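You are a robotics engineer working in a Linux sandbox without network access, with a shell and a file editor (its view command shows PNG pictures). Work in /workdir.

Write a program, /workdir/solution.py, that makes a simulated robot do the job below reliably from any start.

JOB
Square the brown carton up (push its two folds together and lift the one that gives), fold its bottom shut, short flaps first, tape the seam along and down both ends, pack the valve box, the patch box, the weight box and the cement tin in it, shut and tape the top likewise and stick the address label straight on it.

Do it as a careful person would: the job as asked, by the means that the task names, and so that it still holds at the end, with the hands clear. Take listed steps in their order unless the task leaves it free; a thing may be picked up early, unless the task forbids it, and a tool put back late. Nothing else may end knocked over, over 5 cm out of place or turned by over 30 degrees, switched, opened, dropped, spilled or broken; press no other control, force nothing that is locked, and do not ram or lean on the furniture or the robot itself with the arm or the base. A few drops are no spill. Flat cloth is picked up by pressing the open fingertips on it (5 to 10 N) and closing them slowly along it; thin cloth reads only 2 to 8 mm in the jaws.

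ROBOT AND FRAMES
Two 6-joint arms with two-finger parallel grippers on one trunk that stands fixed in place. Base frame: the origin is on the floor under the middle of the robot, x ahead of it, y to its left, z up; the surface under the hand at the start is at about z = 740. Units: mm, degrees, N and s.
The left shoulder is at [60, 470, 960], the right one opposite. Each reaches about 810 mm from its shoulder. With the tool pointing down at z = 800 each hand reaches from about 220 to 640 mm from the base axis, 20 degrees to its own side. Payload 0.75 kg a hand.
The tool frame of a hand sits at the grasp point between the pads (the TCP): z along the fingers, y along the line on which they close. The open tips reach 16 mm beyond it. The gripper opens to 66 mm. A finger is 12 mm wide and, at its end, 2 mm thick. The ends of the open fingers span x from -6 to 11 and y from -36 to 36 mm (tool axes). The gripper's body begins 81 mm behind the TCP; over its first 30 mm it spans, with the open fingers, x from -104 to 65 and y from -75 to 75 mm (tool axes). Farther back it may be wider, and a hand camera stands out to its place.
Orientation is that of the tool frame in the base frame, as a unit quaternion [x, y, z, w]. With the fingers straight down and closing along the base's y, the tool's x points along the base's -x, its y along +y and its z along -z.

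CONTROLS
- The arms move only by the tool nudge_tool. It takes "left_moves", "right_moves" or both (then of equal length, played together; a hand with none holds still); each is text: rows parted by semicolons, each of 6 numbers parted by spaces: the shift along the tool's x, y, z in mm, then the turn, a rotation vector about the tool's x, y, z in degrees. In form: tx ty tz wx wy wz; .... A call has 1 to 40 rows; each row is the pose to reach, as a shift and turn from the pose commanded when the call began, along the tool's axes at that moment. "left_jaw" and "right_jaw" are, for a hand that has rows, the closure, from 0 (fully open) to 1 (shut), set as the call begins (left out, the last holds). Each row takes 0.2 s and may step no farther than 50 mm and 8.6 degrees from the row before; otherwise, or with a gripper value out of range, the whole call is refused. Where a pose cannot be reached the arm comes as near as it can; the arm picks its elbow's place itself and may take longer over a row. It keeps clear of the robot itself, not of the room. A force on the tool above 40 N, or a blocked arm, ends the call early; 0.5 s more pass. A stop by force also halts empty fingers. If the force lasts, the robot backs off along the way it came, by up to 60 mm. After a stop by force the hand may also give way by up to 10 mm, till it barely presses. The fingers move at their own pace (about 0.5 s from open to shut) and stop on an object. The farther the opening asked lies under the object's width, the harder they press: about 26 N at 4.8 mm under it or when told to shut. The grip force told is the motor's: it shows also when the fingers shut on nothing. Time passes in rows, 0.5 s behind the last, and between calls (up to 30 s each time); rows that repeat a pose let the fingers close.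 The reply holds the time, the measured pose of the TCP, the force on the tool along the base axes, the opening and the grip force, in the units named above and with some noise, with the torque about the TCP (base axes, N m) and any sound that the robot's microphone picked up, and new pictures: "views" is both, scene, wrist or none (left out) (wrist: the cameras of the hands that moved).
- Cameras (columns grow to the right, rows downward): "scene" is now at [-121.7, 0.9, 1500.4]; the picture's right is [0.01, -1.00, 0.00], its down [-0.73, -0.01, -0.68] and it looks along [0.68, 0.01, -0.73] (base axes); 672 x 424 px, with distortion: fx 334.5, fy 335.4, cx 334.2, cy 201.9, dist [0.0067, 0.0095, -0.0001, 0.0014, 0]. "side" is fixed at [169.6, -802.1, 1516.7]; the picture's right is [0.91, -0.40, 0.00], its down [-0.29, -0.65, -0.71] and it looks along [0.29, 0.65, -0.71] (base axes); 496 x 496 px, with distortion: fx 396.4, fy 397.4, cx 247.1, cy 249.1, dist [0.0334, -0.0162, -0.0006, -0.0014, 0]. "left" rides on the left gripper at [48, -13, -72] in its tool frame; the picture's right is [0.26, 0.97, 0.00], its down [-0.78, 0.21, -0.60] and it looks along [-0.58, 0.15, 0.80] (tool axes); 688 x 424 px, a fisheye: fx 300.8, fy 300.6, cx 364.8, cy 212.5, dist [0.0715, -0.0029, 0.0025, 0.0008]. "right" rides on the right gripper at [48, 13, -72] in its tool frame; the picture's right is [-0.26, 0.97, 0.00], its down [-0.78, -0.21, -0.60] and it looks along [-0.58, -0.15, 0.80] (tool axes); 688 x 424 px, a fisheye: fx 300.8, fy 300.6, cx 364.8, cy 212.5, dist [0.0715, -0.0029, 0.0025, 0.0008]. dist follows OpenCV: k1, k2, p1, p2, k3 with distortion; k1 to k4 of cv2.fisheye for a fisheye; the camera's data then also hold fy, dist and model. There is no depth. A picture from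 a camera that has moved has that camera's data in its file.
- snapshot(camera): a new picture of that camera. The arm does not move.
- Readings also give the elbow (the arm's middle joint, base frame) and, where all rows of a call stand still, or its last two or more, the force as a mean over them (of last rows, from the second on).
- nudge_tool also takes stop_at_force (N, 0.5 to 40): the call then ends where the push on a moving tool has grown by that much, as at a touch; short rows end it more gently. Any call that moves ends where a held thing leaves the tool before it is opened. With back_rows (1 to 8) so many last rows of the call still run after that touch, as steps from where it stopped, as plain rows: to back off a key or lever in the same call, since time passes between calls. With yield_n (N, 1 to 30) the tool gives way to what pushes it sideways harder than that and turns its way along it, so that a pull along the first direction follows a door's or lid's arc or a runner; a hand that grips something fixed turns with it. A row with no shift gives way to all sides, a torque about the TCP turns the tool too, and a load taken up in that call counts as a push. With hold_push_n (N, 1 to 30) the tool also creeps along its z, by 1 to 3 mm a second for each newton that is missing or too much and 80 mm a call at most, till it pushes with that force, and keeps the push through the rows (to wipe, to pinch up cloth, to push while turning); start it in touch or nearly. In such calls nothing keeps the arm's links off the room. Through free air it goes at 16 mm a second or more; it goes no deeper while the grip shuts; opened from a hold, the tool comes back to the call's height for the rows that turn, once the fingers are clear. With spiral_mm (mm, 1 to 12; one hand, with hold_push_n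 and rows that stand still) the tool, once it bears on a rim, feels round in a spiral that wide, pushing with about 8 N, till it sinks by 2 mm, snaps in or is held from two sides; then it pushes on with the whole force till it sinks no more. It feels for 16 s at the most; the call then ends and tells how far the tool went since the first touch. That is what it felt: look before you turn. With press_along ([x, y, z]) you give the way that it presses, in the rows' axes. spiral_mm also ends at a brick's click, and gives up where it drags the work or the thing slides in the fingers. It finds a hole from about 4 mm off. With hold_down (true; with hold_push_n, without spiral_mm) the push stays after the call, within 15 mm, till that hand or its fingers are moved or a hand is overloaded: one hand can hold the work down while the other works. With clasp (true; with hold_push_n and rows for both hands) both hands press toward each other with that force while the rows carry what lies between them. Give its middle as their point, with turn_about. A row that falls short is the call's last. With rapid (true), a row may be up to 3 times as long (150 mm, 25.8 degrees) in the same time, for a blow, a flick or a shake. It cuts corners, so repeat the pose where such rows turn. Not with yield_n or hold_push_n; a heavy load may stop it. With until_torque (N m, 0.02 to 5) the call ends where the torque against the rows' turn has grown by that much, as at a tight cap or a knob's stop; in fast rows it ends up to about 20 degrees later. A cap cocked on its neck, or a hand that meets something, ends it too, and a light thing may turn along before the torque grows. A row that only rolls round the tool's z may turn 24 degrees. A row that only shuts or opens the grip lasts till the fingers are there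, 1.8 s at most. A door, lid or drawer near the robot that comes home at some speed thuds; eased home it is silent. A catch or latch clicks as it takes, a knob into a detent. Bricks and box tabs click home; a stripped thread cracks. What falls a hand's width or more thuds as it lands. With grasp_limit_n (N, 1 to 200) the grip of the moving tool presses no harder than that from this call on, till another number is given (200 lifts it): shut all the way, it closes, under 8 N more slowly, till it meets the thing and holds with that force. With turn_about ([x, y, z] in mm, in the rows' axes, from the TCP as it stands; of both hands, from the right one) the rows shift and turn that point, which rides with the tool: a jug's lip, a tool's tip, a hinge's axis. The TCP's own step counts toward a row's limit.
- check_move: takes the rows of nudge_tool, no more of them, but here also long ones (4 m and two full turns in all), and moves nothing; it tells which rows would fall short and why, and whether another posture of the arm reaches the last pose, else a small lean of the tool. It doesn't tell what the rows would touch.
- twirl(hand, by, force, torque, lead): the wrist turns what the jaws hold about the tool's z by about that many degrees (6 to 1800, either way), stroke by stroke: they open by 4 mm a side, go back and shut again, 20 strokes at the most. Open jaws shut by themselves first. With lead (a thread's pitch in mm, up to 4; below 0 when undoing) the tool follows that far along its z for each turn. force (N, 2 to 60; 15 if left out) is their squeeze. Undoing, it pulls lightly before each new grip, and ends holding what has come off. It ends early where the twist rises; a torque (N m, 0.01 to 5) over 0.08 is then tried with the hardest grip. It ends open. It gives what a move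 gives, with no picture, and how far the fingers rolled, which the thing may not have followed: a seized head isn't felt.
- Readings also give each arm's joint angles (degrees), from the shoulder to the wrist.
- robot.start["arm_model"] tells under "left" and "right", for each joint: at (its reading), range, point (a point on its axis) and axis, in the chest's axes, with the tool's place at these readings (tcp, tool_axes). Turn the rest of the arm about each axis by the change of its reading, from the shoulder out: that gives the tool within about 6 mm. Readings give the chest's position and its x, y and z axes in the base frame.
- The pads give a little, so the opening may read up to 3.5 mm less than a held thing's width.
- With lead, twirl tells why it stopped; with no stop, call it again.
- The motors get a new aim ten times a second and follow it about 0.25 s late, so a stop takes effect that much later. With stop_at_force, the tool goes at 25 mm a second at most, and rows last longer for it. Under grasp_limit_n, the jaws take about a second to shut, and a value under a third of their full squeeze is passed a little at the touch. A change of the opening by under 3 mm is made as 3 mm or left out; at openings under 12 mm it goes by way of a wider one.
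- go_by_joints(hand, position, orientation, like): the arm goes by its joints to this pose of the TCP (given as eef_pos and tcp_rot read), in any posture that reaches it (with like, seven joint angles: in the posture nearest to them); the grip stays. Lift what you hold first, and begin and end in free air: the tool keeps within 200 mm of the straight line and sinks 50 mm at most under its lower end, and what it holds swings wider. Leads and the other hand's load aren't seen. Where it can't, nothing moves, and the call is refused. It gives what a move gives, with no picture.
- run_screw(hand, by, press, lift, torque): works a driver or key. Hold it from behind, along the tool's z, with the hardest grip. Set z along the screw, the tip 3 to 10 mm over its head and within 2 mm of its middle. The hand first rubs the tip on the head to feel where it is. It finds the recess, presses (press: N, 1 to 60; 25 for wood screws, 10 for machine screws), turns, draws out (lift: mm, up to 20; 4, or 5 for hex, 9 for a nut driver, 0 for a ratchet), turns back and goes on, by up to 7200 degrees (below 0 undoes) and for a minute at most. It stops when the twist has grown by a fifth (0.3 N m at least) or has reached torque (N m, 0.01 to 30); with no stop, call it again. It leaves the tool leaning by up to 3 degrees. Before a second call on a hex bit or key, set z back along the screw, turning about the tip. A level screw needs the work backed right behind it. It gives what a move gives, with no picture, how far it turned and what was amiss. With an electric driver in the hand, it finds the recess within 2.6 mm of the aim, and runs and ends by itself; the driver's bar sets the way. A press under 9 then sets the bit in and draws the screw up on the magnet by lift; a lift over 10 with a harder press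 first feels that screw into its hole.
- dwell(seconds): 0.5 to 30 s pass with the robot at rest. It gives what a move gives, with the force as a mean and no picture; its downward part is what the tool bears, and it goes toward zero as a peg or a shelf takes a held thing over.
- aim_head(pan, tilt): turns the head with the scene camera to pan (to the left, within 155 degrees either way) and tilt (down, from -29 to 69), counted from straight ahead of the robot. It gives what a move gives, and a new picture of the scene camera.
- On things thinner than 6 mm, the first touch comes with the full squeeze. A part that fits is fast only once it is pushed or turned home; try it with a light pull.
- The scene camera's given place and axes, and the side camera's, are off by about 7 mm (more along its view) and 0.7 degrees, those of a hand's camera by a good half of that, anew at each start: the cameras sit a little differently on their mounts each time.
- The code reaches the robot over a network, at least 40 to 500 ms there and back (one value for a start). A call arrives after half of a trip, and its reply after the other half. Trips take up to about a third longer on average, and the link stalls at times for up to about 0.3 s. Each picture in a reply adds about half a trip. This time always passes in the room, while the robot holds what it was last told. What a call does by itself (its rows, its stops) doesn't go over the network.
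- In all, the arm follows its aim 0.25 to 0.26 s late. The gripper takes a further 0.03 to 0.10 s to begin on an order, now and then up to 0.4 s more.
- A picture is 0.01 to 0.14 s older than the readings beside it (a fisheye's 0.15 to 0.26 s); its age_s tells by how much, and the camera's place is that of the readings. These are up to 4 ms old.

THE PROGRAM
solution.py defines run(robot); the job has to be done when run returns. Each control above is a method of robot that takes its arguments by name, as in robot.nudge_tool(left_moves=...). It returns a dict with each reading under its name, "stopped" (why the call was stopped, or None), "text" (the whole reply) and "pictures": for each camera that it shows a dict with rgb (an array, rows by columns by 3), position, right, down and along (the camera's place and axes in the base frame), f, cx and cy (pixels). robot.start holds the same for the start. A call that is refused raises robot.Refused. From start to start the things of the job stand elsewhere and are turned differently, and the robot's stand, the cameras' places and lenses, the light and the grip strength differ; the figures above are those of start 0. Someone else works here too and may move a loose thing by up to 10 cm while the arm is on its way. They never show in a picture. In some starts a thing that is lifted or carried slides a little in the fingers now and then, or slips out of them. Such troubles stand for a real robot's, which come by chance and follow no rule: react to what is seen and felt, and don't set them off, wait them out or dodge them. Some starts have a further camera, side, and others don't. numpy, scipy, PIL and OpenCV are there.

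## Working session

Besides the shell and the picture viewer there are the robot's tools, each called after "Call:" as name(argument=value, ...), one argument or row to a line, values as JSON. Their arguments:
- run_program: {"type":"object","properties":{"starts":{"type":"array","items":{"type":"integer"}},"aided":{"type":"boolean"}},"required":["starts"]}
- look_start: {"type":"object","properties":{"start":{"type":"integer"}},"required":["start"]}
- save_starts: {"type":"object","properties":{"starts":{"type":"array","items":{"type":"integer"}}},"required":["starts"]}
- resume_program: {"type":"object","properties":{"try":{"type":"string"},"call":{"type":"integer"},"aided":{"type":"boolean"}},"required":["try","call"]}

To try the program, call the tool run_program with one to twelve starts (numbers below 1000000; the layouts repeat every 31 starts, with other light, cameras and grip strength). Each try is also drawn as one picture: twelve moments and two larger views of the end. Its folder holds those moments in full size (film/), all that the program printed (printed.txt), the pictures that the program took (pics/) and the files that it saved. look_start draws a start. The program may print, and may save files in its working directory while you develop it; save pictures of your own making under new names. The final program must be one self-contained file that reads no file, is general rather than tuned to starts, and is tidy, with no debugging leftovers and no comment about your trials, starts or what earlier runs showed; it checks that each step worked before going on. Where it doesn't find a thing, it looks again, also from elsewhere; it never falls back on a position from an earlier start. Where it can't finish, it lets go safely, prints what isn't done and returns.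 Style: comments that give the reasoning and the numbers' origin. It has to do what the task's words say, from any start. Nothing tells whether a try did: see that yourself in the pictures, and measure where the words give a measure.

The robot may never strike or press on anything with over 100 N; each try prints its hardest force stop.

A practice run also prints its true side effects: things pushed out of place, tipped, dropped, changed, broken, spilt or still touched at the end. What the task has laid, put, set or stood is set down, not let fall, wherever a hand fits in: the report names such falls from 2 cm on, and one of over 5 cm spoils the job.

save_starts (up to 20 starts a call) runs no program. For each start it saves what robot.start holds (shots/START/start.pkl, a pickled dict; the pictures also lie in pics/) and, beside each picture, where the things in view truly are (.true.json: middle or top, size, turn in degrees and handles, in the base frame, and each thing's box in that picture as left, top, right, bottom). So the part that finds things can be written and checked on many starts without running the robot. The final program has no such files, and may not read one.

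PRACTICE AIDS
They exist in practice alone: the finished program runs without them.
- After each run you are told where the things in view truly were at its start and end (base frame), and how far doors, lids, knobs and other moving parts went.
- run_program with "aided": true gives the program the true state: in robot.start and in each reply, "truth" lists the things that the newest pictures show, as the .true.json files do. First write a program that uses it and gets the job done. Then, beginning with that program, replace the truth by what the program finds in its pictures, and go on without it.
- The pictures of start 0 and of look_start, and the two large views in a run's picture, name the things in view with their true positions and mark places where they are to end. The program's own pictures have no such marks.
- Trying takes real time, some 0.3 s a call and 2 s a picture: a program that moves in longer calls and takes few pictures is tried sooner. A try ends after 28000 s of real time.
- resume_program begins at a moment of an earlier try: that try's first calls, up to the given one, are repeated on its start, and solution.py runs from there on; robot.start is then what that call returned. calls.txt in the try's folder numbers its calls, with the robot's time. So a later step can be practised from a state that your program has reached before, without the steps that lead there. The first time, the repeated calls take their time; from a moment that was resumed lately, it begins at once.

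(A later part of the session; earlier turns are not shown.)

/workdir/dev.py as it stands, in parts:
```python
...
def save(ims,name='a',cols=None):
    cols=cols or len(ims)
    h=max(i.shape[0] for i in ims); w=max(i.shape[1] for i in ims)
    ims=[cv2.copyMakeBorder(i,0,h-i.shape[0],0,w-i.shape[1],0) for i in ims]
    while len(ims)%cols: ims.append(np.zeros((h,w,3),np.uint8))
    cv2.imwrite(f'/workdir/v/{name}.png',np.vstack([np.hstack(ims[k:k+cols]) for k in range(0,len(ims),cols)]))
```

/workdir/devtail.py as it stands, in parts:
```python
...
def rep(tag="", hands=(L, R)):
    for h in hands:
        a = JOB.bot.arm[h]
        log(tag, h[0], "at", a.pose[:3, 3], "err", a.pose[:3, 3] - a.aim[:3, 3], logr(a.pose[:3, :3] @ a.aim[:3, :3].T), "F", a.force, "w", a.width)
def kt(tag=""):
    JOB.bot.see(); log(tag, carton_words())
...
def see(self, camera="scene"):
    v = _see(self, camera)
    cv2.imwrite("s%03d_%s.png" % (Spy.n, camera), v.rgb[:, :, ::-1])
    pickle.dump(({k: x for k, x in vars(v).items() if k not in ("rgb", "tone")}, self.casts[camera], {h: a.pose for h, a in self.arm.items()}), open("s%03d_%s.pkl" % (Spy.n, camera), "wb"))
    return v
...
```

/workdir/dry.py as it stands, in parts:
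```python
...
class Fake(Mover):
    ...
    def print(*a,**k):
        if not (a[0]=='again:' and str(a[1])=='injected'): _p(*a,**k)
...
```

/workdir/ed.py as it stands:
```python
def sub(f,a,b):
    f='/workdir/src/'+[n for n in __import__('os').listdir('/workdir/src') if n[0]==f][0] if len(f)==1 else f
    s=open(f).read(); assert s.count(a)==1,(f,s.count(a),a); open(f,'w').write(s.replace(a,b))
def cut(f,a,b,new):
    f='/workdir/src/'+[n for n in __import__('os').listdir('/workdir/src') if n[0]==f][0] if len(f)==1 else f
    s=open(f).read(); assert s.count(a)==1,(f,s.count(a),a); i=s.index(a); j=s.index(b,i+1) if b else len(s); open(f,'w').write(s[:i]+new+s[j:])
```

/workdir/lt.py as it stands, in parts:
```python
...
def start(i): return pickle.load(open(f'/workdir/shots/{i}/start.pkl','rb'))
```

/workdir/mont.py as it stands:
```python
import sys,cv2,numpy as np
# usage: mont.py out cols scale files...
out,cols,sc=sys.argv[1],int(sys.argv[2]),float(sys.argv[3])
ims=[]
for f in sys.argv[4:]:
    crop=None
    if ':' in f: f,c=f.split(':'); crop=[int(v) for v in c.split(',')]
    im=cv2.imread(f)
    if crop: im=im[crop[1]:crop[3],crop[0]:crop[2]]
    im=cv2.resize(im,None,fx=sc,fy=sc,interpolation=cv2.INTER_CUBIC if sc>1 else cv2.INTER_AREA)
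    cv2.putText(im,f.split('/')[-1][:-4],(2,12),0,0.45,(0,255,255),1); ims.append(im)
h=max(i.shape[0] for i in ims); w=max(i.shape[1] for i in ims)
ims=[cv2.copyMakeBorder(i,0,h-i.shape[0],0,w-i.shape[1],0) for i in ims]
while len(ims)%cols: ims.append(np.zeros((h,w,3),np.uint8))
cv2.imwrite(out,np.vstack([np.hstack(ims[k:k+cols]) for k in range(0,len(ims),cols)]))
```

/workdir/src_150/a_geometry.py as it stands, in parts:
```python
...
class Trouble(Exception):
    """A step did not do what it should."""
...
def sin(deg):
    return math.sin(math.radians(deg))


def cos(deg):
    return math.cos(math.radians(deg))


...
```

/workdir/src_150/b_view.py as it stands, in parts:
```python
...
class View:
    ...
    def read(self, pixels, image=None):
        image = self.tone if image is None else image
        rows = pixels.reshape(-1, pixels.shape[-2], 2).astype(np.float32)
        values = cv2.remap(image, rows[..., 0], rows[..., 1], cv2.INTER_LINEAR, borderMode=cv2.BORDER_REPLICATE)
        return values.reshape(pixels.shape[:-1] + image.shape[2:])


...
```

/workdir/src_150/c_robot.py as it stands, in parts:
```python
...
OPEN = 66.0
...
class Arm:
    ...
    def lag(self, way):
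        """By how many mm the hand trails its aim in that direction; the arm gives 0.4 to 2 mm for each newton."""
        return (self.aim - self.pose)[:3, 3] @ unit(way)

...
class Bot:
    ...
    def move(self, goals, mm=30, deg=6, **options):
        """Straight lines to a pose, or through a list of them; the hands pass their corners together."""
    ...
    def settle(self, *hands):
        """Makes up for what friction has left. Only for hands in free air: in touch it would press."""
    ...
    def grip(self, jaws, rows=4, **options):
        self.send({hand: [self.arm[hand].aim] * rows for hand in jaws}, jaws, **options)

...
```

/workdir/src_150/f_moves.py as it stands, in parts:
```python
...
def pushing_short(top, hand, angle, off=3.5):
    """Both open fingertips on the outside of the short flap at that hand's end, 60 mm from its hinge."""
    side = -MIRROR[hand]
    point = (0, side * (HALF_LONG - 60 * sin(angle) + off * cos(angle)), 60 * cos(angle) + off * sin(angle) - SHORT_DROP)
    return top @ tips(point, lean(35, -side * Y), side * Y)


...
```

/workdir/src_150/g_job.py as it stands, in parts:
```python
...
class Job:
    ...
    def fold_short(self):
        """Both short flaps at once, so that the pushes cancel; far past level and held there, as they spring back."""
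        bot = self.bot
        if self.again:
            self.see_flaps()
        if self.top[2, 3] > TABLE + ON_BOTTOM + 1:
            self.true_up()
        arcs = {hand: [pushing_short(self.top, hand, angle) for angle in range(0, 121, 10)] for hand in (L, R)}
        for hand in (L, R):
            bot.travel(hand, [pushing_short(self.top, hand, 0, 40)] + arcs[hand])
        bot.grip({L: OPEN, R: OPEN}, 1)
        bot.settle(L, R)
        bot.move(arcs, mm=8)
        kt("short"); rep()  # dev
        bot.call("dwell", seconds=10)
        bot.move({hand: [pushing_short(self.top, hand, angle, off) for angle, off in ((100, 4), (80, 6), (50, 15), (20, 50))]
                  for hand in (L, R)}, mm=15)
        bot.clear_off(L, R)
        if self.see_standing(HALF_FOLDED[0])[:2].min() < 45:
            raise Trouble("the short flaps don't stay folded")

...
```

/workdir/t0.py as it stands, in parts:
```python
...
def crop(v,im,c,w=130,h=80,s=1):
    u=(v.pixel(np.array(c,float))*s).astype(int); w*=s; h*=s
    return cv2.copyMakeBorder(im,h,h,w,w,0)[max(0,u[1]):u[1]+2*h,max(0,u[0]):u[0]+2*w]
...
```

Call:
resume_program(
  try="150_start128",
  call=480,
  aided=true,
)

```text
start 128: the program ran to its end; ended at 946 s after 4 calls; force stops 0; side effects: depot carton front top is still touched; depot carton left top is still touched; depot carton right top is still touched; picture: runs/151_start128/film.png
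truly, at the start (base frame, mm): brown carton middle [471.0, -230.0, 742.0], turned -68.0 degrees; valve box middle [324.0, -5.0, 761.0], turned -23.0 degrees; brown carton inside top [430.0, -247.0, 828.0], turned -68.0 degrees; patch box middle [563.0, 131.0, 756.0], turned -5.0 degrees; weight box middle [349.0, 192.0, 757.0], turned 113.0 degrees; cement tin middle [453.0, 40.0, 766.0], turned 85.0 degrees; address label middle [570.0, 15.0, 815.0], turned -121.0 degrees; brown carton back bottom flap middle [448.0, -423.0, 752.0], turned to 0.0 degrees (shut 90.0, open 0.0); brown carton back wall middle [535.0, -388.0, 752.0], turned to 178.0 degrees (shut 90.0, open 0.0); brown carton front bottom flap middle [384.0, -265.0, 742.0], turned to 0.0 degrees (shut 90.0, open 0.0); brown carton left bottom flap middle [375.0, -231.0, 749.0], turned to 0.0 degrees (shut 90.0, open 0.0); brown carton back top flap middle [622.0, -353.0, 752.0], turned to 0.0 degrees (shut 90.0, open 0.0); brown carton left wall middle [458.0, -198.0, 749.0], turned to 2.0 degrees (shut 90.0, open 0.0); red tape gun middle [449.0, -626.0, 769.0], turned 19.0 degrees; brown carton front top flap middle [558.0, -195.0, 742.0], turned to 0.0 degrees (shut 90.0, open 0.0); brown carton left top flap middle [542.0, -164.0, 749.0], turned to 0.0 degrees (shut 90.0, open 0.0)
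truly, at the end (base frame, mm): brown carton middle [464.0, -127.0, 792.0], turned -48.0 degrees; valve box middle [463.0, -207.0, 768.0], turned -51.0 degrees; brown carton inside top [400.0, -185.0, 748.0], turned -48.0 degrees; patch box middle [342.0, -178.0, 763.0], turned -50.0 degrees; weight box middle [403.0, -137.0, 764.0], turned -46.0 degrees; cement tin middle [410.0, -253.0, 773.0], turned 140.0 degrees; address label middle [570.0, 15.0, 815.0], turned -121.0 degrees; brown carton right top flap middle [452.0, -240.0, 839.0], turned to 89.9 degrees (shut 90.0, open 0.0); brown carton back wall middle [332.0, -239.0, 792.0], turned to 88.0 degrees (shut 90.0, open 0.0); brown carton left top flap middle [335.0, -116.0, 870.0], turned to 44.1 degrees (shut 90.0, open 0.0); brown carton back top flap middle [331.0, -240.0, 886.0], turned to -1.3 degrees (shut 90.0, open 0.0); brown carton back bottom flap middle [364.0, -210.0, 742.0], turned to 90.0 degrees (shut 90.0, open 0.0); brown carton front bottom flap middle [432.0, -156.0, 742.0], turned to 90.0 degrees (shut 90.0, open 0.0); brown carton front top flap middle [463.0, -128.0, 886.0], turned to 2.4 degrees (shut 90.0, open 0.0); brown carton left bottom flap middle [344.0, -126.0, 745.0], turned to 89.7 degrees (shut 90.0, open 0.0); brown carton right bottom flap middle [452.0, -240.0, 745.0], turned to 89.7 degrees (shut 90.0, open 0.0)
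truly, parts that move: brown carton back bottom flap turns from 90 (shut) to 0 (open) degrees: 0 at the start, -1 to 90.3 on the way, 90 at the end; brown carton back wall turns from 90 (shut) to 0 (open) degrees: 178 at the start, 47.5 to 178 on the way, 88 at the end; brown carton front bottom flap turns from 90 (shut) to 0 (open) degrees: 0 at the start, -2.4 to 90.3 on the way, 90 at the end; brown carton left bottom flap turns from 90 (shut) to 0 (open) degrees: 0 at the start, 0 to 107.8 on the way, 89.7 at the end; brown carton back top flap turns from 90 (shut) to 0 (open) degrees: 0 at the start, -1.3 to 3.5 on the way, -1.3 at the end; brown carton left wall turns from 90 (shut) to 0 (open) degrees: 2 at the start, 2 to 132.5 on the way, 92 at the end; brown carton front top flap turns from 90 (shut) to 0 (open) degrees: 0 at the start, -2.5 to 2.9 on the way, 2.4 at the end; brown carton left top flap turns from 90 (shut) to 0 (open) degrees: 0 at the start, 0 to 83.7 on the way, 44.1 at the end
ntre': [331.0, -240.0, 886.0], 'handles': [[330.0, -240.0, 921.0]], 'moves': 'turns', 'axis': [-0.67, 0.74, 0.0], 'pivot': [332.0, -239.0, 843.0], 'now': -1.3, 'shut_open': [90.0, 0.0]}
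left {'name': 'brown carton front top flap', 'centre': [463.0, -128.0, 886.0], 'handles': [[462.0, -129.0, 921.0]], 'moves': 'turns', 'axis': [0.67, -0.74, 0.0], 'pivot': [464.0, -127.0, 843.0], 'now': 2.4, 'shut_open': [90.0, 0.0]}
right {'name': 'brown carton inside', 'top': [400.0, -185.0, 748.0], 'size': [228.0, 158.0], 'yaw': -48.0}
right {'name': 'brown carton right top flap', 'centre': [452.0, -240.0, 839.0], 'handles': [[430.0, -213.0, 839.0]], 'moves': 'turns', 'axis': [-0.76, -0.65, 0.0], 'pivot': [480.0, -273.0, 839.0], 'now': 89.9, 'shut_open': [90.0, 0.0]}
right {'name': 'brown carton left top flap', 'centre': [335.0, -116.0, 870.0], 'handles': [[351.0, -134.0, 895.0]], 'moves': 'turns', 'axis': [0.76, 0.65, 0.0], 'pivot': [316.0, -93.0, 839.0], 'now': 44.1, 'shut_open': [90.0, 0.0]}
right {'name': 'brown carton back top flap', 'centre': [331.0, -240.0, 886.0], 'handles': [[330.0, -240.0, 921.0]], 'moves': 'turns', 'axis': [-0.67, 0.74, 0.0], 'pivot': [332.0, -239.0, 843.0], 'now': -1.3, 'shut_open': [90.0, 0.0]}
right {'name': 'brown carton front top flap', 'centre': [463.0, -128.0, 886.0], 'handles': [[462.0, -129.0, 921.0]], 'moves': 'turns', 'axis': [0.67, -0.74, 0.0], 'pivot': [464.0, -127.0, 843.0], 'now': 2.4, 'shut_open': [90.0, 0.0]}
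side {'name': 'brown carton inside', 'top': [400.0, -185.0, 748.0], 'size': [228.0, 158.0], 'yaw': -48.0}
side {'name': 'brown carton right top flap', 'centre': [452.0, -240.0, 839.0], 'handles': [[430.0, -213.0, 839.0]], 'moves': 'turns', 'axis': [-0.76, -0.65, 0.0], 'pivot': [480.0, -273.0, 839.0], 'now': 89.9, 'shut_open': [90.0, 0.0]}
side {'name': 'brown carton left top flap', 'centre': [335.0, -116.0, 870.0], 'handles': [[351.0, -134.0, 895.0]], 'moves': 'turns', 'axis': [0.76, 0.65, 0.0], 'pivot': [316.0, -93.0, 839.0], 'now': 44.1, 'shut_open': [90.0, 0.0]}
side {'name': 'brown carton back top flap', 'centre': [331.0, -240.0, 886.0], 'handles': [[330.0, -240.0, 921.0]], 'moves': 'turns', 'axis': [-0.67, 0.74, 0.0], 'pivot': [332.0, -239.0, 843.0], 'now': -1.3, 'shut_open': [90.0, 0.0]}
side {'name': 'brown carton front top flap', 'centre': [463.0, -128.0, 886.0], 'handles': [[462.0, -129.0, 921.0]], 'moves': 'turns', 'axis': [0.67, -0.74, 0.0], 'pivot': [464.0, -127.0, 843.0], 'now': 2.4, 'shut_open': [90.0, 0.0]}
```

```bash
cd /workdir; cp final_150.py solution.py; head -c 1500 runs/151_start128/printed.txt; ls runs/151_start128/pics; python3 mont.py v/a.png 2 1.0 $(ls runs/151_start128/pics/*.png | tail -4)
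```

```text
t: 945.2
left_eef_pos: [366.4, -55.6, 905.8]
left_tcp_rot: [0.361, 0.622, -0.274, 0.639]
left_ft_force: [-4.4, 10.3, 4.6]
left_mean force: [-5.11, 10.43, 4.71]
left_wrist_torque: [-0.11, -0.33, 0.08]
left_grip_width: 2.4
left_finger_force: 33.2
left_joint angles: [62.9, 39.0, 0.0, 105.2, 12.0, -52.8, -14.0]
left_elbow: [166.9, 261.0, 1155.9]
right_eef_pos: [389.8, -182.0, 832.1]
right_tcp_rot: [-0.366, 0.927, 0.021, 0.08]
right_ft_force: [-1.2, 0.6, 12.5]
right_mean force: [-0.6, 0.3, 11.68]
right_wrist_torque: [0.28, 0.89, 0.2]
right_grip_width: 56.3
right_finger_force: 0.0
right_joint angles: [41.5, 22.4, 0.0, 105.8, -1.4, 42.5, -0.6]
right_elbow: [187.1, -357.9, 1215.0]
left joints allow a turn about the tool's z of: [160.0, -180.0]
chest position: [-0.2, 0.3, 959.8]
chest axes: [[1.0, 0.0, 0.0002], [0.0, 1.0, -0.0002], [-0.0002, 0.0002, 1.0]]
head pan, tilt: [-8.0, 52.0]
scene {'name': 'brown carton inside', 'top': [400.0, -185.0, 748.0], 'size': [228.0, 158.0], 'yaw': -48.0}
scene {'name': 'brown carton right top flap', 'centre': [452.0, -240.0, 839.0], 'handles': [[430.0, -213.0, 839.0]], 'moves': 'turns', 'axis': [-0.76, -0.65, 0.0], 'pivot': [480.0, -273.0, 839.0], 'now': 89.9, 'shut_open': [90.0, 0.0]}
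scene {'name': 'brown carton left top flap', 'centre': [335.0, -116.0, 870.0], 'handles': [[351.0, -134.0, 895.0]], 'moves': 'turns', 'axis': [0.76, 0.65, 0.0], 'pivot': [316.0, -93.0, 839.0], 'now': 44.1, 'shut_open': [90.0, 0.0]}
scene {'name': 'brown carton back top531_scene.json
531_scene.png
532_left.json
532_left.png
533_right.json
533_right.png
534_side.json
534_side.png
```

View /workdir/v/a.png

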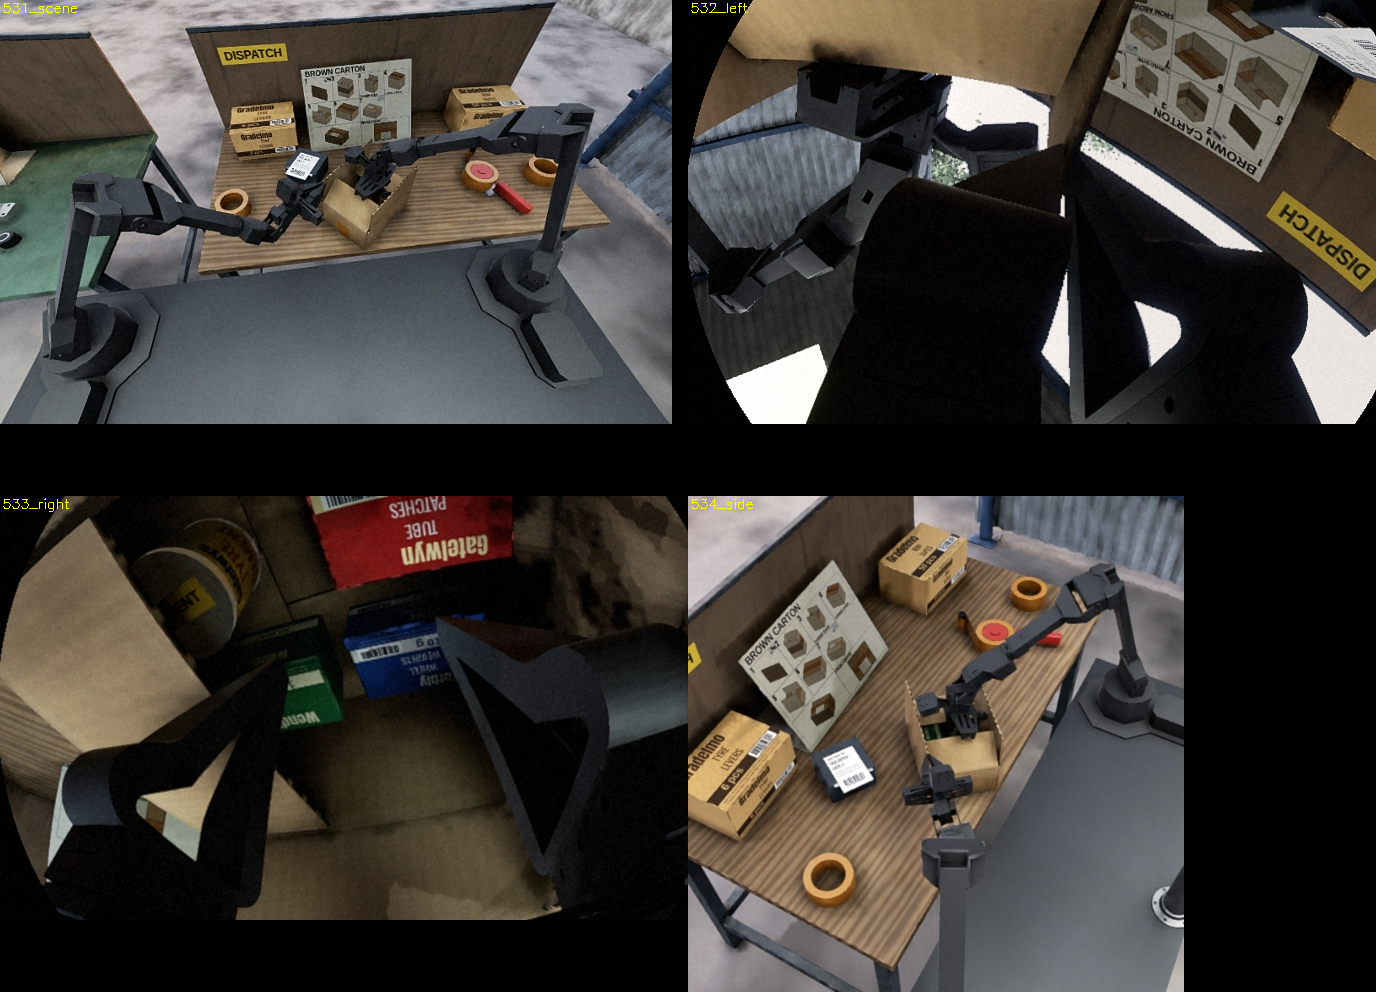

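```bash
cd /workdir; grep -n dwell runs/150_start128/calls.txt; sed -n 448,471p runs/150_start128/calls.txt | awk '{printf "%s:%s:%s ", $1,$2,substr($4,1,4)}'; cat > probe.py <<'E'
import numpy as np
def run(robot):
    print(robot.start["text"][:900])
    seen = {}
    for cam in ("scene", "left", "right", "side"):
        try:
            for t in robot.snapshot(camera=cam).get("truth", []):
                if "top flap" in t["name"] or "inside" in t["name"]: seen[t["name"]] = (t.get("centre", t.get("top")), t.get("now", t.get("yaw")))
        except Exception as e: print(cam, e)
    print(seen)
E
cp probe.py solution.py; grep -h "#.* short \|^#[0-9]* T short" runs/14[23]_start1*/log.txt | head; grep -A2 -h " short" runs/143_start119/log.txt | cut -c1-260 | head -20
```

```text
150:150 248.9 s dwell
175:175 322.9 s dwell
198:198 386.6 s dwell
466:466 910.2 s dwell
448:850.3:nudg 449:853.7:nudg 450:855.1:nudg 451:856.0:nudg 452:857.6:nudg 453:858.6:nudg 454:859.6:nudg 455:865.0:nudg 456:866.8:nudg 457:868.8:nudg 458:874.4:nudg 459:877.9:nudg 460:877.9:snap 461:883.7:nudg 462:891.0:nudg 463:892.3:nudg 464:893.3:nudg 465:899.7:nudg 466:910.2:dwel 467:913.4:nudg 468:917.6:nudg 469:920.4:nudg 470:920.5:snap 471:924.3:nudg #169 short K [ 372.6 -173.   876.2] yaw 40.3 l_z -0.00 h_z -1.00 th 88 lb=115 rb=117 fb=0 kb=-1 lt=0 rt=-1
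#174 === done 5 fold the bottom's short flaps cpu 2 t None
#466 short K [ 394.5 -189.   792.3] yaw 37.1 l_z 0.00 h_z 1.00 th 89 lb=89 rb=89 kb=90 lt=110 rt=115 ft=0
#471 === done 15 fold the top's short flaps cpu 1 t None
#186 short K [ 370.6 -181.3  876.2] yaw 38.4 l_z -0.00 h_z -1.00 th 88 lb=108 rb=117 fb=0 kb=0 lt=0 rt=0
#191 === done 5 fold the bottom's short flaps cpu 1 t None
#526 short K [ 382.3 -198.   792.4] yaw 38.8 l_z 0.00 h_z 1.00 th 90 lb=89 rb=89 fb=90 kb=90 lt=109 rt=116
#531 === done 15 fold the top's short flaps cpu 1 t None
#168 short K [ 377.5 -185.5  876.2] yaw 39.0 l_z -0.00 h_z -1.00 th 88 lb=110 rb=120 fb=0 kb=0 lt=0 rt=-1
#173 === done 5 fold the bottom's short flaps cpu 1 t None
#150 short K [ 384.  -186.2  876.2] yaw 38.7 l_z 0.00 h_z -1.00 th 88 lb=112 rb=116 fb=0 kb=0 lt=0 rt=0
#150  l at [ 335.2 -122.9  917.5] err [ 2.2 -1.7  8.4] [-0.7 -0.9 -0.4] F [ 10.2 -24.5   3.2] w 66.0
#150  r at [ 429.  -240.5  912.2] err [0.2 2.4 3.1] [ 0.4 -0.1 -0.3] F [2.7 2.7 8.8] w 65.5
--
#155 === done 5 fold the bottom's short flaps cpu 1 t None
#157 flip left [  10.   -15.    95.     0.   -25.  -154.7] False
#166 wedged K [ 384.6 -185.5  876.2] yaw 38.4 l_z -0.00 h_z -1.00 th 89 lb=95 rb=98 fb=0 kb=0 ft=0 kt=1
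--
#481 short K [ 419.  -176.   792.3] yaw 36.7 l_z 0.00 h_z 1.00 th 88 lb=89 rb=89 fb=90 lt=111 rt=116 ft=0
#481  l at [ 373.2 -111.5  833.7] err [ 3.  -1.3  8.6] [-1.  -0.5  0.3] F [ 4.1 -6.4  6.6] w 65.5
#481  r at [ 462.1 -229.6  827.8] err [-2.4  3.7  2.7] [0.5 0.1 0.5] F [-14.5  -1.8   6.1] w 66.0
--
#486 === done 15 fold the top's short flaps cpu 1 t None
#488 flip left [  10.  -15.   95.    0.  -25. -158.] False
#497 wedged K [ 419.  -176.   792.4] yaw 36.7 l_z 0.00 h_z 1.00 th 88 lb=89 rb=89 fb=90 kb=90 lt=95 rt=96 ft=0 kt=1
```

Call:
resume_program(
  try="150_start128",
  call=465,
  aided=true,
)

```text
start 128: the program ran to its end; ended at 900 s after 4 calls; force stops 0; side effects: depot carton left top is still touched; depot carton right top is still touched; depot carton back top is still touched; picture: runs/152_start128/film.png
truly, at the start (base frame, mm): brown carton middle [471.0, -230.0, 742.0], turned -68.0 degrees; valve box middle [324.0, -5.0, 761.0], turned -23.0 degrees; brown carton inside top [430.0, -247.0, 828.0], turned -68.0 degrees; patch box middle [563.0, 131.0, 756.0], turned -5.0 degrees; weight box middle [349.0, 192.0, 757.0], turned 113.0 degrees; cement tin middle [453.0, 40.0, 766.0], turned 85.0 degrees; address label middle [570.0, 15.0, 815.0], turned -121.0 degrees; brown carton back bottom flap middle [448.0, -423.0, 752.0], turned to 0.0 degrees (shut 90.0, open 0.0); brown carton back wall middle [535.0, -388.0, 752.0], turned to 178.0 degrees (shut 90.0, open 0.0); brown carton front bottom flap middle [384.0, -265.0, 742.0], turned to 0.0 degrees (shut 90.0, open 0.0); brown carton left bottom flap middle [375.0, -231.0, 749.0], turned to 0.0 degrees (shut 90.0, open 0.0); brown carton back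 top flap middle [622.0, -353.0, 752.0], turned to 0.0 degrees (shut 90.0, open 0.0); brown carton left wall middle [458.0, -198.0, 749.0], turned to 2.0 degrees (shut 90.0, open 0.0); red tape gun middle [449.0, -626.0, 769.0], turned 19.0 degrees; brown carton front top flap middle [558.0, -195.0, 742.0], turned to 0.0 degrees (shut 90.0, open 0.0); brown carton left top flap middle [542.0, -164.0, 749.0], turned to 0.0 degrees (shut 90.0, open 0.0)
truly, at the end (base frame, mm): brown carton middle [462.0, -125.0, 792.0], turned -49.0 degrees; valve box middle [460.0, -205.0, 768.0], turned -51.0 degrees; brown carton inside top [397.0, -183.0, 748.0], turned -49.0 degrees; patch box middle [340.0, -175.0, 763.0], turned -51.0 degrees; weight box middle [400.0, -134.0, 764.0], turned -47.0 degrees; cement tin middle [406.0, -251.0, 773.0], turned 139.0 degrees; address label middle [570.0, 15.0, 815.0], turned -121.0 degrees; brown carton right top flap middle [451.0, -241.0, 821.0], turned to 114.4 degrees (shut 90.0, open 0.0); brown carton left top flap middle [341.0, -122.0, 844.0], turned to 83.5 degrees (shut 90.0, open 0.0); brown carton right wall middle [475.0, -272.0, 792.0], turned to 92.0 degrees (shut 90.0, open 0.0); brown carton right bottom flap middle [448.0, -238.0, 745.0], turned to 89.7 degrees (shut 90.0, open 0.0); brown carton left wall middle [314.0, -89.0, 792.0], turned to 92.0 degrees (shut 90.0, open 0.0); brown carton back top flap middle [328.0, -235.0, 886.0], turned to 0.8 degrees (shut 90.0, open 0.0); brown carton left bottom flap middle [342.0, -122.0, 745.0], turned to 89.7 degrees (shut 90.0, open 0.0); brown carton back wall middle [328.0, -235.0, 792.0], turned to 88.0 degrees (shut 90.0, open 0.0); brown carton front bottom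 flap middle [430.0, -154.0, 742.0], turned to 90.0 degrees (shut 90.0, open 0.0)
truly, parts that move: brown carton back bottom flap turns from 90 (shut) to 0 (open) degrees: 0 at the start, -1 to 90.3 on the way, 90 at the end; brown carton back wall turns from 90 (shut) to 0 (open) degrees: 178 at the start, 47.5 to 178 on the way, 88 at the end; brown carton front bottom flap turns from 90 (shut) to 0 (open) degrees: 0 at the start, -2.4 to 90.3 on the way, 90 at the end; brown carton left bottom flap turns from 90 (shut) to 0 (open) degrees: 0 at the start, 0 to 107.8 on the way, 89.7 at the end; brown carton back top flap turns from 90 (shut) to 0 (open) degrees: 0 at the start, -0.1 to 3.5 on the way, 0.8 at the end; brown carton left wall turns from 90 (shut) to 0 (open) degrees: 2 at the start, 2 to 132.5 on the way, 92 at the end; brown carton front top flap turns from 90 (shut) to 0 (open) degrees: 0 at the start, -2.5 to 2.9 on the way, -0.3 at the end; brown carton left top flap turns from 90 (shut) to 0 (open) degrees: 0 at the start, 0 to 83.5 on the way, 83.5 at the end
t: 899.7
left_eef_pos: [342.4, -148.7, 869.7]
left_tcp_rot: [0.829, -0.428, 0.33, 0.141]
left_ft_force: [4.1, -11.4, 20.3]
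left_wrist_torque: [-0.04, 1.3, -0.13]
left_grip_width: 66.0
left_finger_force: 0.2
left_joint angles: [69.1, 49.4, 0.0, 58.5, 157.2, -33.7, 29.1]
left_elbow: [155.0, 221.1, 1110.1]
right_eef_pos: [438.3, -239.4, 829.5]
right_tcp_rot: [0.375, 0.879, 0.103, -0.276]
right_ft_force: [-12.9, -3.1, 6.8]
right_wrist_torque: [-0.15, 0.41, 0.14]
right_grip_width: 66.0
right_finger_force: 0.1
right_joint angles: [18.4, 38.4, 0.0, 84.6, 30.7, 76.8, 52.1]
right_elbow: [281.0, -396.0, 1157.9]
left joints allow a turn about the tool's z of: [200.0, -140.0]
right joints allow a turn about the tool's z of: [120.0, -220.0]
chest position: [-0.3, 0.3, 959.8]
chest axes: [[1.0, 0.0, 0.0003], [0.0, 1.0, -0.0003], [-0.0003, 0.0003, 1.0]]
head pan, tilt: [-8.0, 52.0]
{'brown carton inside': ([397.0, -183.0, 748.0], -49.0), 'brown carton right top flap': ([451.0, -241.0, 821.0], 114.4), 'brown carton left top flap': ([341.0, -122.0, 844.0], 83.5), 'brown carton back top flap': ([328.0, -235.0, 886.0], 0.8)}
```

```bash
cd /workdir; cp final_150.py solution.py; python3 - <<'E'
from PIL import Image
import glob
f=sorted(glob.glob('runs/152_start128/pics/*.png'))[-4:]
a=Image.open(f[0]).crop((250,100,490,280)).resize((720,540),Image.LANCZOS)
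b=Image.open(f[1]); c=Image.open(f[3]).crop((130,130,380,380)).resize((540,540),Image.LANCZOS)
o=Image.new('RGB',(1260,964)); o.paste(a,(0,0)); o.paste(c,(720,0)); o.paste(b,(0,540)); o.save('v/a.png')
E
sed -n '/    def slide_to/,/    def [a-z]/p' src/h_job.py; sed -n '/    def settle/,/    def [a-z]/p' src/c_robot.py
```

```text
    def slide_to(self, spot, flaps):
        """Slides the standing carton over the bench."""
        height = self.top[2, 3] - TABLE
        goal = at_level(spot, height)
        for slides in range(5):
            self.bot.clear_off(L, R)
            self.see_standing(flaps, doubt=1)
            far, turn = gap(self.top, goal)
            # The arms have some 25 mm and 6 degrees of play round each place, and a correction may itself go astray.
            play = 20 + 4 * slides if slides else 16
            if far < play and turn < play / 4:
                return
            route = sliding(self.top, goal) if far > (play if slides else 50) else [self.top, goal]
            route = [at_level(frame, height - 24) for frame in route]
            askews = [askew_for_reach(axis) for axis in route]
            # The full carton lines up with the hands. The empty one sticks to their tips, and would follow if they turned back.
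            if len(self.goods) == len(SIZES):
                askews = np.minimum.accumulate(askews)
            route = [axis @ pose(r=rot(Z, askew)) for axis, askew in zip(route, askews)]
            self.clasp(shoving, [(axis,) for axis in chain(route, 40, 10)], {L: 0, R: OPEN})
            self.note_standing(goal, FLAP * cos(flaps[0]))
        raise Trouble("the carton won't slide to its place")

    def see_roll(self):
    def settle(self, *hands):
        """Makes up for what friction has left. Only for hands in free air: in touch it would press."""
        for hand in hands:
            arm = self.arm[hand]
            if gap(arm.aim, arm.pose)[0] > 8: log("settle", hand, gap(arm.aim, arm.pose)[0])  # dev
            if gap(arm.aim, arm.pose)[0] > 22:
                raise Trouble(f"the {hand} hand has met something")
            miss = arm.aimed_joints() - arm.q
            off = np.abs(miss) > 0.12
            arm.bias = arm.bias + miss * (off & (miss * arm.side > 0))
            arm.side = np.where(off, np.sign(miss), arm.side)
        self.send({hand: [self.arm[hand].aim] for hand in hands}, rest=1)

    def press(self, steps, gives, most=12):
```

View /workdir/v/a.png

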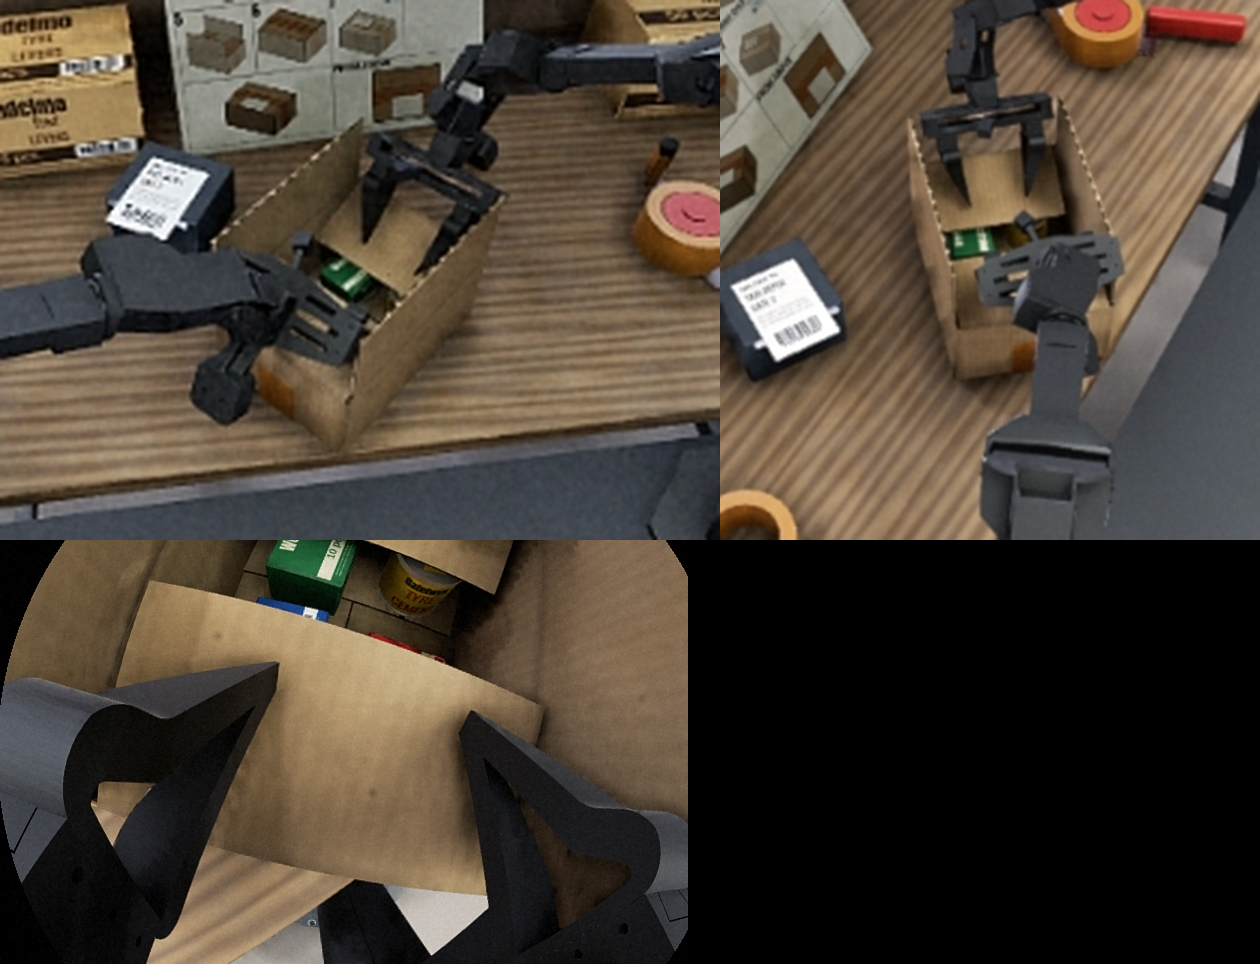

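```bash
cd /workdir; grep -h " standing " runs/143_start119/log.txt | cut -c1-200 | tail -4; cat > t77.py <<'E'
import glob,re,numpy as np,math
rows=[]
for f in sorted(glob.glob('runs/1[1-4]?_*/log.txt')):
    L=open(f).read().split('\n'); last=None
    for l in L:
        m=re.search(r' standing \[(.*?)\] (\S+) K \[(.*?)\] yaw (\S+)',l)
        if m: last=(np.array(m[1].split(),float),np.array(m[3].split(),float),float(m[4]))
        m=re.search(r' short K \[(.*?)\] yaw (\S+) .*?h_z (\S+) (.*)',l)
        if m and last is not None:
            e,t,yaw=last; d=e[:2]-t[:2]; c,s=math.cos(math.radians(yaw)),math.sin(math.radians(yaw))
            top=float(m[3])>0; fl=dict(re.findall(r'(\w+)=(-?\d+)',m[4])); k='t' if top else 'b'
            dy=(e[2]-yaw+90)%180-90
            rows.append((f[5:-8],k,d[0]*c+d[1]*s,-d[0]*s+d[1]*c,dy,int(fl.get('l'+k,0)),int(fl.get('r'+k,0))))
for k in 'bt':
    a=np.array([r[2:] for r in rows if r[1]==k]); print(k,len(a),'mean',a[:,:3].mean(0).round(1),'sd',a[:,:3].std(0).round(1),'min',a.min(0).round(),'max',a.max(0).round())
    print(sorted(a[a[:,3]>0,3].astype(int))[:12],sorted(a[a[:,4]>0,4].astype(int))[:12])
for r in sorted(rows,key=lambda r:-abs(r[2]))[:10]: print(r[0],r[1],np.round(r[2:]))
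E
python3 t77.py; sed -n 1,16p src/e_room.py; sed -n '/    def true_up/,/    def [a-z]/p' src/*.py; sed -n '/    def see_far_end/,/    def [a-z]/p' src/*.py; sed -n '/    def lag/,/    def [a-z]/p' src/c_robot.py; sed -n '/^def tips/,/^def [a-z]/p' src/*.py
```

```text
#528 standing [ 420.6 -168.8   37.7    0.8   92.4   90.5   90.    90.5] 0.62 K [ 424.3 -173.7  792.3] yaw 37.3 l_z 0.00 h_z 1.00 th 88 lb=89 fb=90 kb=90 lt=90 rt=90 ft=90 kt=90
#615 standing [ 420.7 -169.8   37.5    0.5   84.7   82.9   33.1   43. ] 0.52 K [ 424.4 -174.   792. ] yaw 37.3 l_z 0.00 h_z 1.00 th 88 rt=90 ft=90 kt=90
#622 standing [ 420.8 -169.1   37.7   -0.3   83.9   85.8   91.2   84. ] 0.48 K [ 424.4 -174.   792. ] yaw 37.3 l_z 0.00 h_z 1.00 th 88 rt=90 ft=90 kt=90
#655 standing [ 420.9 -168.8   37.8    0.3   88.2   88.2   88.    77.9] 0.52 K [ 423.9 -173.2  792. ] yaw 37.5 l_z 0.00 h_z 1.00 th 88 rt=90 ft=90 kt=90
b 73 mean [ 1.4 -0.2  0.1] sd [3.5 3.3 0.3] min [ -6.  -8.  -1. 107. 114.] max [ 11.   7.   1. 118. 120.]
[np.int64(107), np.int64(107), np.int64(107), np.int64(108), np.int64(108), np.int64(108), np.int64(108), np.int64(108), np.int64(109), np.int64(110), np.int64(110), np.int64(110)] [np.int64(114), np.int64(115), np.int64(115), np.int64(115), np.int64(115), np.int64(115), np.int64(115), np.int64(116), np.int64(116), np.int64(116), np.int64(116), np.int64(116)]
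t 66 mean [ 2.5 -2.4 -0.5] sd [3.9 3.4 0.4] min [ -5.  -9.  -2. 104. 114.] max [ 13.   6.   1. 117. 118.]
[np.int64(104), np.int64(108), np.int64(108), np.int64(108), np.int64(108), np.int64(108), np.int64(109), np.int64(109), np.int64(109), np.int64(109), np.int64(109), np.int64(109)] [np.int64(114), np.int64(114), np.int64(115), np.int64(115), np.int64(115), np.int64(115), np.int64(116), np.int64(116), np.int64(116), np.int64(116), np.int64(116), np.int64(116)]
113_start6 t [ 13.   1.  -0. 117. 118.]
113_start14 t [ 13.  -1.  -0. 115. 116.]
138_start99 t [ 13.  -2.   0. 110. 116.]
127_start76 t [ 11.   0.  -1. 115. 116.]
113_start6 b [ 11.   4.   1. 113. 119.]
126_start68 t [ 11.  -1.   0. 112. 116.]
113_start14 b [ 11.  -0.   0. 114. 117.]
127_start76 b [ 10.   3.   0. 117. 117.]
126_start69 t [ 10.  -4.  -1. 109. 116.]
138_start99 b [  9.   2.   1. 115. 119.]


# ---------------------------------------------------------------- what is where, and keeping clear of it

# The hand as balls (x, y, z, radius in the tool's frame), from the sizes given and from pictures of it.
# A finger thickens from 2 mm at its end to 42 mm; its balls are (x, how far outside the pad, z, radius).
FINGER = [(x, out, z, r) for out, z, r in ((0, 13, 3), (3.5, 2, 4.5), (6.5, -12, 7)) for x in (-3, 8)] + [(2, 10, -32, 12), (0, 14, -58, 18)]
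BODY = [(50, 0, -98, 16), (-45, 0, -112, 22), (-83, 0, -113, 22), (0, 0, -135, 38), (0, 0, -190, 40)]
# The gun with its roll, in its own frame.
GUN_BALLS = np.array([(0, 0, 0, 27), (-40, 22, 0, 30), (-105, 59, 0, 58), (-150, 10, 0, 30), (-230, 33, 0, 22), (-280, 33, 0, 22)], float)


def placed(t, balls):
    return np.column_stack([at(t, balls[:, :3]), balls[:, 3]])


    def true_up(self):
        """The standing carton may have sheared, and its flaps would then jam. It is held for 5 s some way past square."""
        for k in range(5):
            if abs(self.skew) < 5 + k / 2:
                return
            past = np.clip(-(0.3 + 0.2 * k) * self.skew, -15, 15)
            axis = at_level(self.top, ON_FLAPS - 24)
            self.clasp(truing, [(axis, twist, askew_for_reach(axis)) for twist in [self.skew] + [past] * 25 + [0]], {L: OPEN, R: 0})
            self.see_flaps()
        raise Trouble("the carton won't stand square")

    def slide_to(self, spot, flaps):
    def see_far_end(self):
        """The right hand's picture of the shut carton, and the carton's frame in it. That is within 2 mm of where this
        hand will find it, while the head's may be 8 mm off."""
        top = self.top
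        view = self.bot.look_from(R, [at(top, (aside_by, -250, 190)) for aside_by in (0, -50, -100, -150)], at(top, -100 * Y))
        if view is None:
            raise Trouble("the carton's far end is out of reach")
        x, support = max((fit_edges([view], shut_model(top), guess, (6, 6, 2, 3), (16, 8, 4, 2))
                          for guess in grid([0], (-8, 0, 8), [0], [2])), key=lambda f: f[1])
        log("far end", x, "%.2f" % support)  # dev
        return view, top @ level(*x) if support > 0.2 else top

    def hold_for_taping(self):
    def lag(self, way):
        """By how many mm the hand trails its aim in that direction; the arm gives 0.4 to 2 mm for each newton."""
        return (self.aim - self.pose)[:3, 3] @ unit(way)

    def bears(self, way, give):
def tips(point, along, mount):
    """The tool pose with its fingertips at point, its fingers along a direction and its wide mount toward another."""
    r = axes(along, x=-np.asarray(mount, float))
    return pose(np.asarray(point, float) - TIP * r[:, 2], r)


def eye_at(hand, eye, target, down):
```

```bash
cd /workdir; cat > t78.py <<'E'
import glob,re,numpy as np
rows=[]
for f in sorted(glob.glob('runs/1[1-4]?_*/log.txt')):
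    L=open(f).read().split('\n'); arm=False
    for l in L:
        if ' short K ' in l: arm=True
        m=re.search(r' standing \[(.*?)\] (\S+) K \[(.*?)\] yaw (\S+) .*?h_z (\S+) (.*)',l)
        if m and arm:
            arm=False; e=np.array(m[1].split(),float); k='t' if float(m[5])>0 else 'b'; fl=dict(re.findall(r'(\w+)=(-?\d+)',m[6]))
            rows.append((k=='t',*e[4:],float(fl.get('l'+k,'nan')),float(fl.get('r'+k,'nan'))))
a=np.array(rows)
for t in (0,1):
    b=a[a[:,0]==t][:,1:]; print(t,len(b)); print(np.nanpercentile(b,(0,3,50,97,100),axis=0).round())
E
python3 t78.py; grep -n "^HALF_FOLDED\|^UPRIGHT\|^SHUT\|^SHORT_DROP\|^FLAP" src/*.py; grep -n "OPEN" src/f_moves.py; sed -n '/^def truing/,/^def [a-z]/p' src/f_moves.py
```

```text
0 73
[[57. 68. -4. -3. 63. 70.]
 [58. 73. -3. -2. 63. 70.]
 [63. 74. -2. -0. 67. 71.]
 [66. 76.  2.  2. 70. 73.]
 [67. 77.  2.  3. 70. 73.]]
1 66
[[54. 72. -4. -2. 64. 69.]
 [56. 72. -3. -2. 66. 69.]
 [61. 73. -1. -0. 68. 70.]
 [68. 74.  1.  3. 71. 70.]
 [68. 74.  2.  3. 72. 71.]]
src/d_things.py:7:SHORT_DROP = 4.0                                    # the short flaps are hinged this much nearer the middle
src/g_job.py:7:UPRIGHT, SHUT = (0, 0, 0, 0), (90, 90, 90, 90)
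src/g_job.py:8:HALF_FOLDED = ((65, 65, 0, 0), (75, 75, 40, 0), (75, 75, 40, 40))
93:    return top @ tips(on_long_flap(-1, angle, HALF_SHORT - OPEN / 2, along, off) + OPEN / 2 * X, lean(10, Y), -Y)
def truing(axis, twist, askew, out):
    """The left hand's two tips lie across an end wall and twist it; the right hand holds against them."""
    end = (HALF_LONG + 3 + out) * Y
    return {L: axis @ pose(end, rot(Z, twist)) @ tips((0, 0, 0), lean(78, -Y), Z),
            R: axis @ pose(-end, rot(Z, askew)) @ tips((0, 0, 0), lean(78, Y), Z)}


def turning(axis, roll, out):
```

```bash
cd /workdir; python3 - <<'E'
from ed import *
sub('g','''        """Both short flaps at once, so that the pushes cancel; far past level and held there, as they spring back."""''',
'''        """Both short flaps at once, so that the pushes cancel; far past level and held there, as they spring back.
        The hands sink between the long flaps: open, they would have 7 mm to spare on each side, with a 26 mm gap 25."""''')
sub('g','''        bot.grip({L: OPEN, R: OPEN}, 1)
        bot.settle(L, R)
        bot.move(arcs, mm=8)
        kt("short"); rep()  # dev
''','''        bot.grip({L: 26, R: 26}, 2)
        bot.settle(L, R)
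        bot.move(arcs, mm=8)
        kt("short"); rep()  # dev
        if DEV_LOOK: bot.see(); bot.see(L)  # dev
        # A flap holds a hand back by 10 mm at most.
        if max(bot.arm[hand].lag(-Z) for hand in (L, R)) > 22:
            raise Trouble("a hand has landed on a long flap")
''')
sub('f','Both open fingertips on the outside of the short flap','Both fingertips on the outside of the short flap')
E
grep -h -A2 " short K" runs/1[2-4]?_*/log.txt | grep " [lr] at " | sed 's/.*err \[\([^]]*\)\].*/\1/' | awk '{print $3}' | sort -n | tail -4; grep -n "before\|experiment" devtail.py; cat exp43.py | head -30; sed -n '/    def recover/,/    def [a-z]/p' src/*.py; sed -n '/    def back_off/,/    def [a-z]/p' src/*.py;  sed -n '/    def clear_off/,/    def [a-z]/p' src/*.py
```

```text
12.
12.3
12.3
13.
90:        if "before" in globals(): before(JOB)
108:    if "experiment" in globals():
109:        try: experiment(JOB)
111:            log("FAILED experiment", repr(e), [(f.name, f.lineno) for f in traceback.extract_tb(e.__traceback__)][1:])
_fl = Job.fold_long; DONE = set(); _sb = Job.slide_back
def near_label(self, x, y): return norm(self.label[:2, 3] - (x, y)) < 9
def fold_long(self, begun=False):
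    side = round(self.top[2, 3])
    if near_label(self, 592, 48) and side not in DONE:
        DONE.add(side); s = self.taping_spot
        bad = level(max(s[0, 3] + 14, 412), -172, 51, s[2, 3]); log("FORCING", bad[:2, 3])
        try: self.slide_to(bad, HALF_FOLDED[0])
        except Trouble: pass
        log("forced ease", ease(R, taping_path(self.top), 1))
    return _fl(self, begun)
def slide_back(self):
    for at_, off in (((577, 86), (425, -158, 38)), ((549, 187), (378, -205, 38)), ((555, 14), (428, -200, 38))):
        if near_label(self, *at_) and "sb" not in DONE and not self.goods:
            DONE.add("sb"); log("FORCING", off); self.slide_to(level(*off), UPRIGHT); log("FORCED")
    return _sb(self)
Job.fold_long = fold_long; Job.slide_back = slide_back
    def recover(self):
        """Takes the hands out of touch, and sets a carried good down again or finds where it fell."""
        holding = self.holding_shut()
        if holding:
            # A stop takes the push off both hands, and the flaps would lift this one.
            self.bot.move({L: holding_seam(self.top, -30)}, mm=8)
        self.bot.back_off(R)
        if not holding:
            self.bot.back_off(L)
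        if self.carried and self.bot.arm[L].load is not None:
            self.set_down(self.carried[0])
        self.carried = None
        for name in [name for name in self.goods if name not in self.room.solids]:
            self.see_good(name)

    def let_go(self):
    def back_off(self, hand):
        """Out of touch after trouble, as far as the arm reaches. A level hand may be round a flap, and first draws
        back; any other goes straight up, as it would drag the carton otherwise."""
        arm = self.arm[hand]
        if arm.load is None and arm.jaw == 0:
            self.grip({hand: min(OPEN, arm.width + 20)})
        for way in [-35 * arm.aim[:3, 2]] * bool(arm.aim[2, 2] > -0.5) + [max(0, 1060 - arm.aim[2, 3]) * Z]:
            poses = between(arm.aim, shifted(arm.aim, way), 12)
            while poses and (ease(hand, poses, arm.q[4]) < -1 or ik(hand, poses[-1], arm.q)[2] < min(BENT, arm.q[2])
                             or self.room.clearance(hand_balls(hand, poses[-1:]), only=("stand",)) < 0):
                poses.pop()
            if poses:
                self.send({hand: poses})

    def look_from(self, hand, eyes, spot):
    def clear_off(self, *hands):
        """High up and out of the head camera's view of the bench."""
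        for hand in hands:
            self.go(hand, aside(self.arm[hand].aimed_joints(), 45))

    def back_off(self, hand):
```

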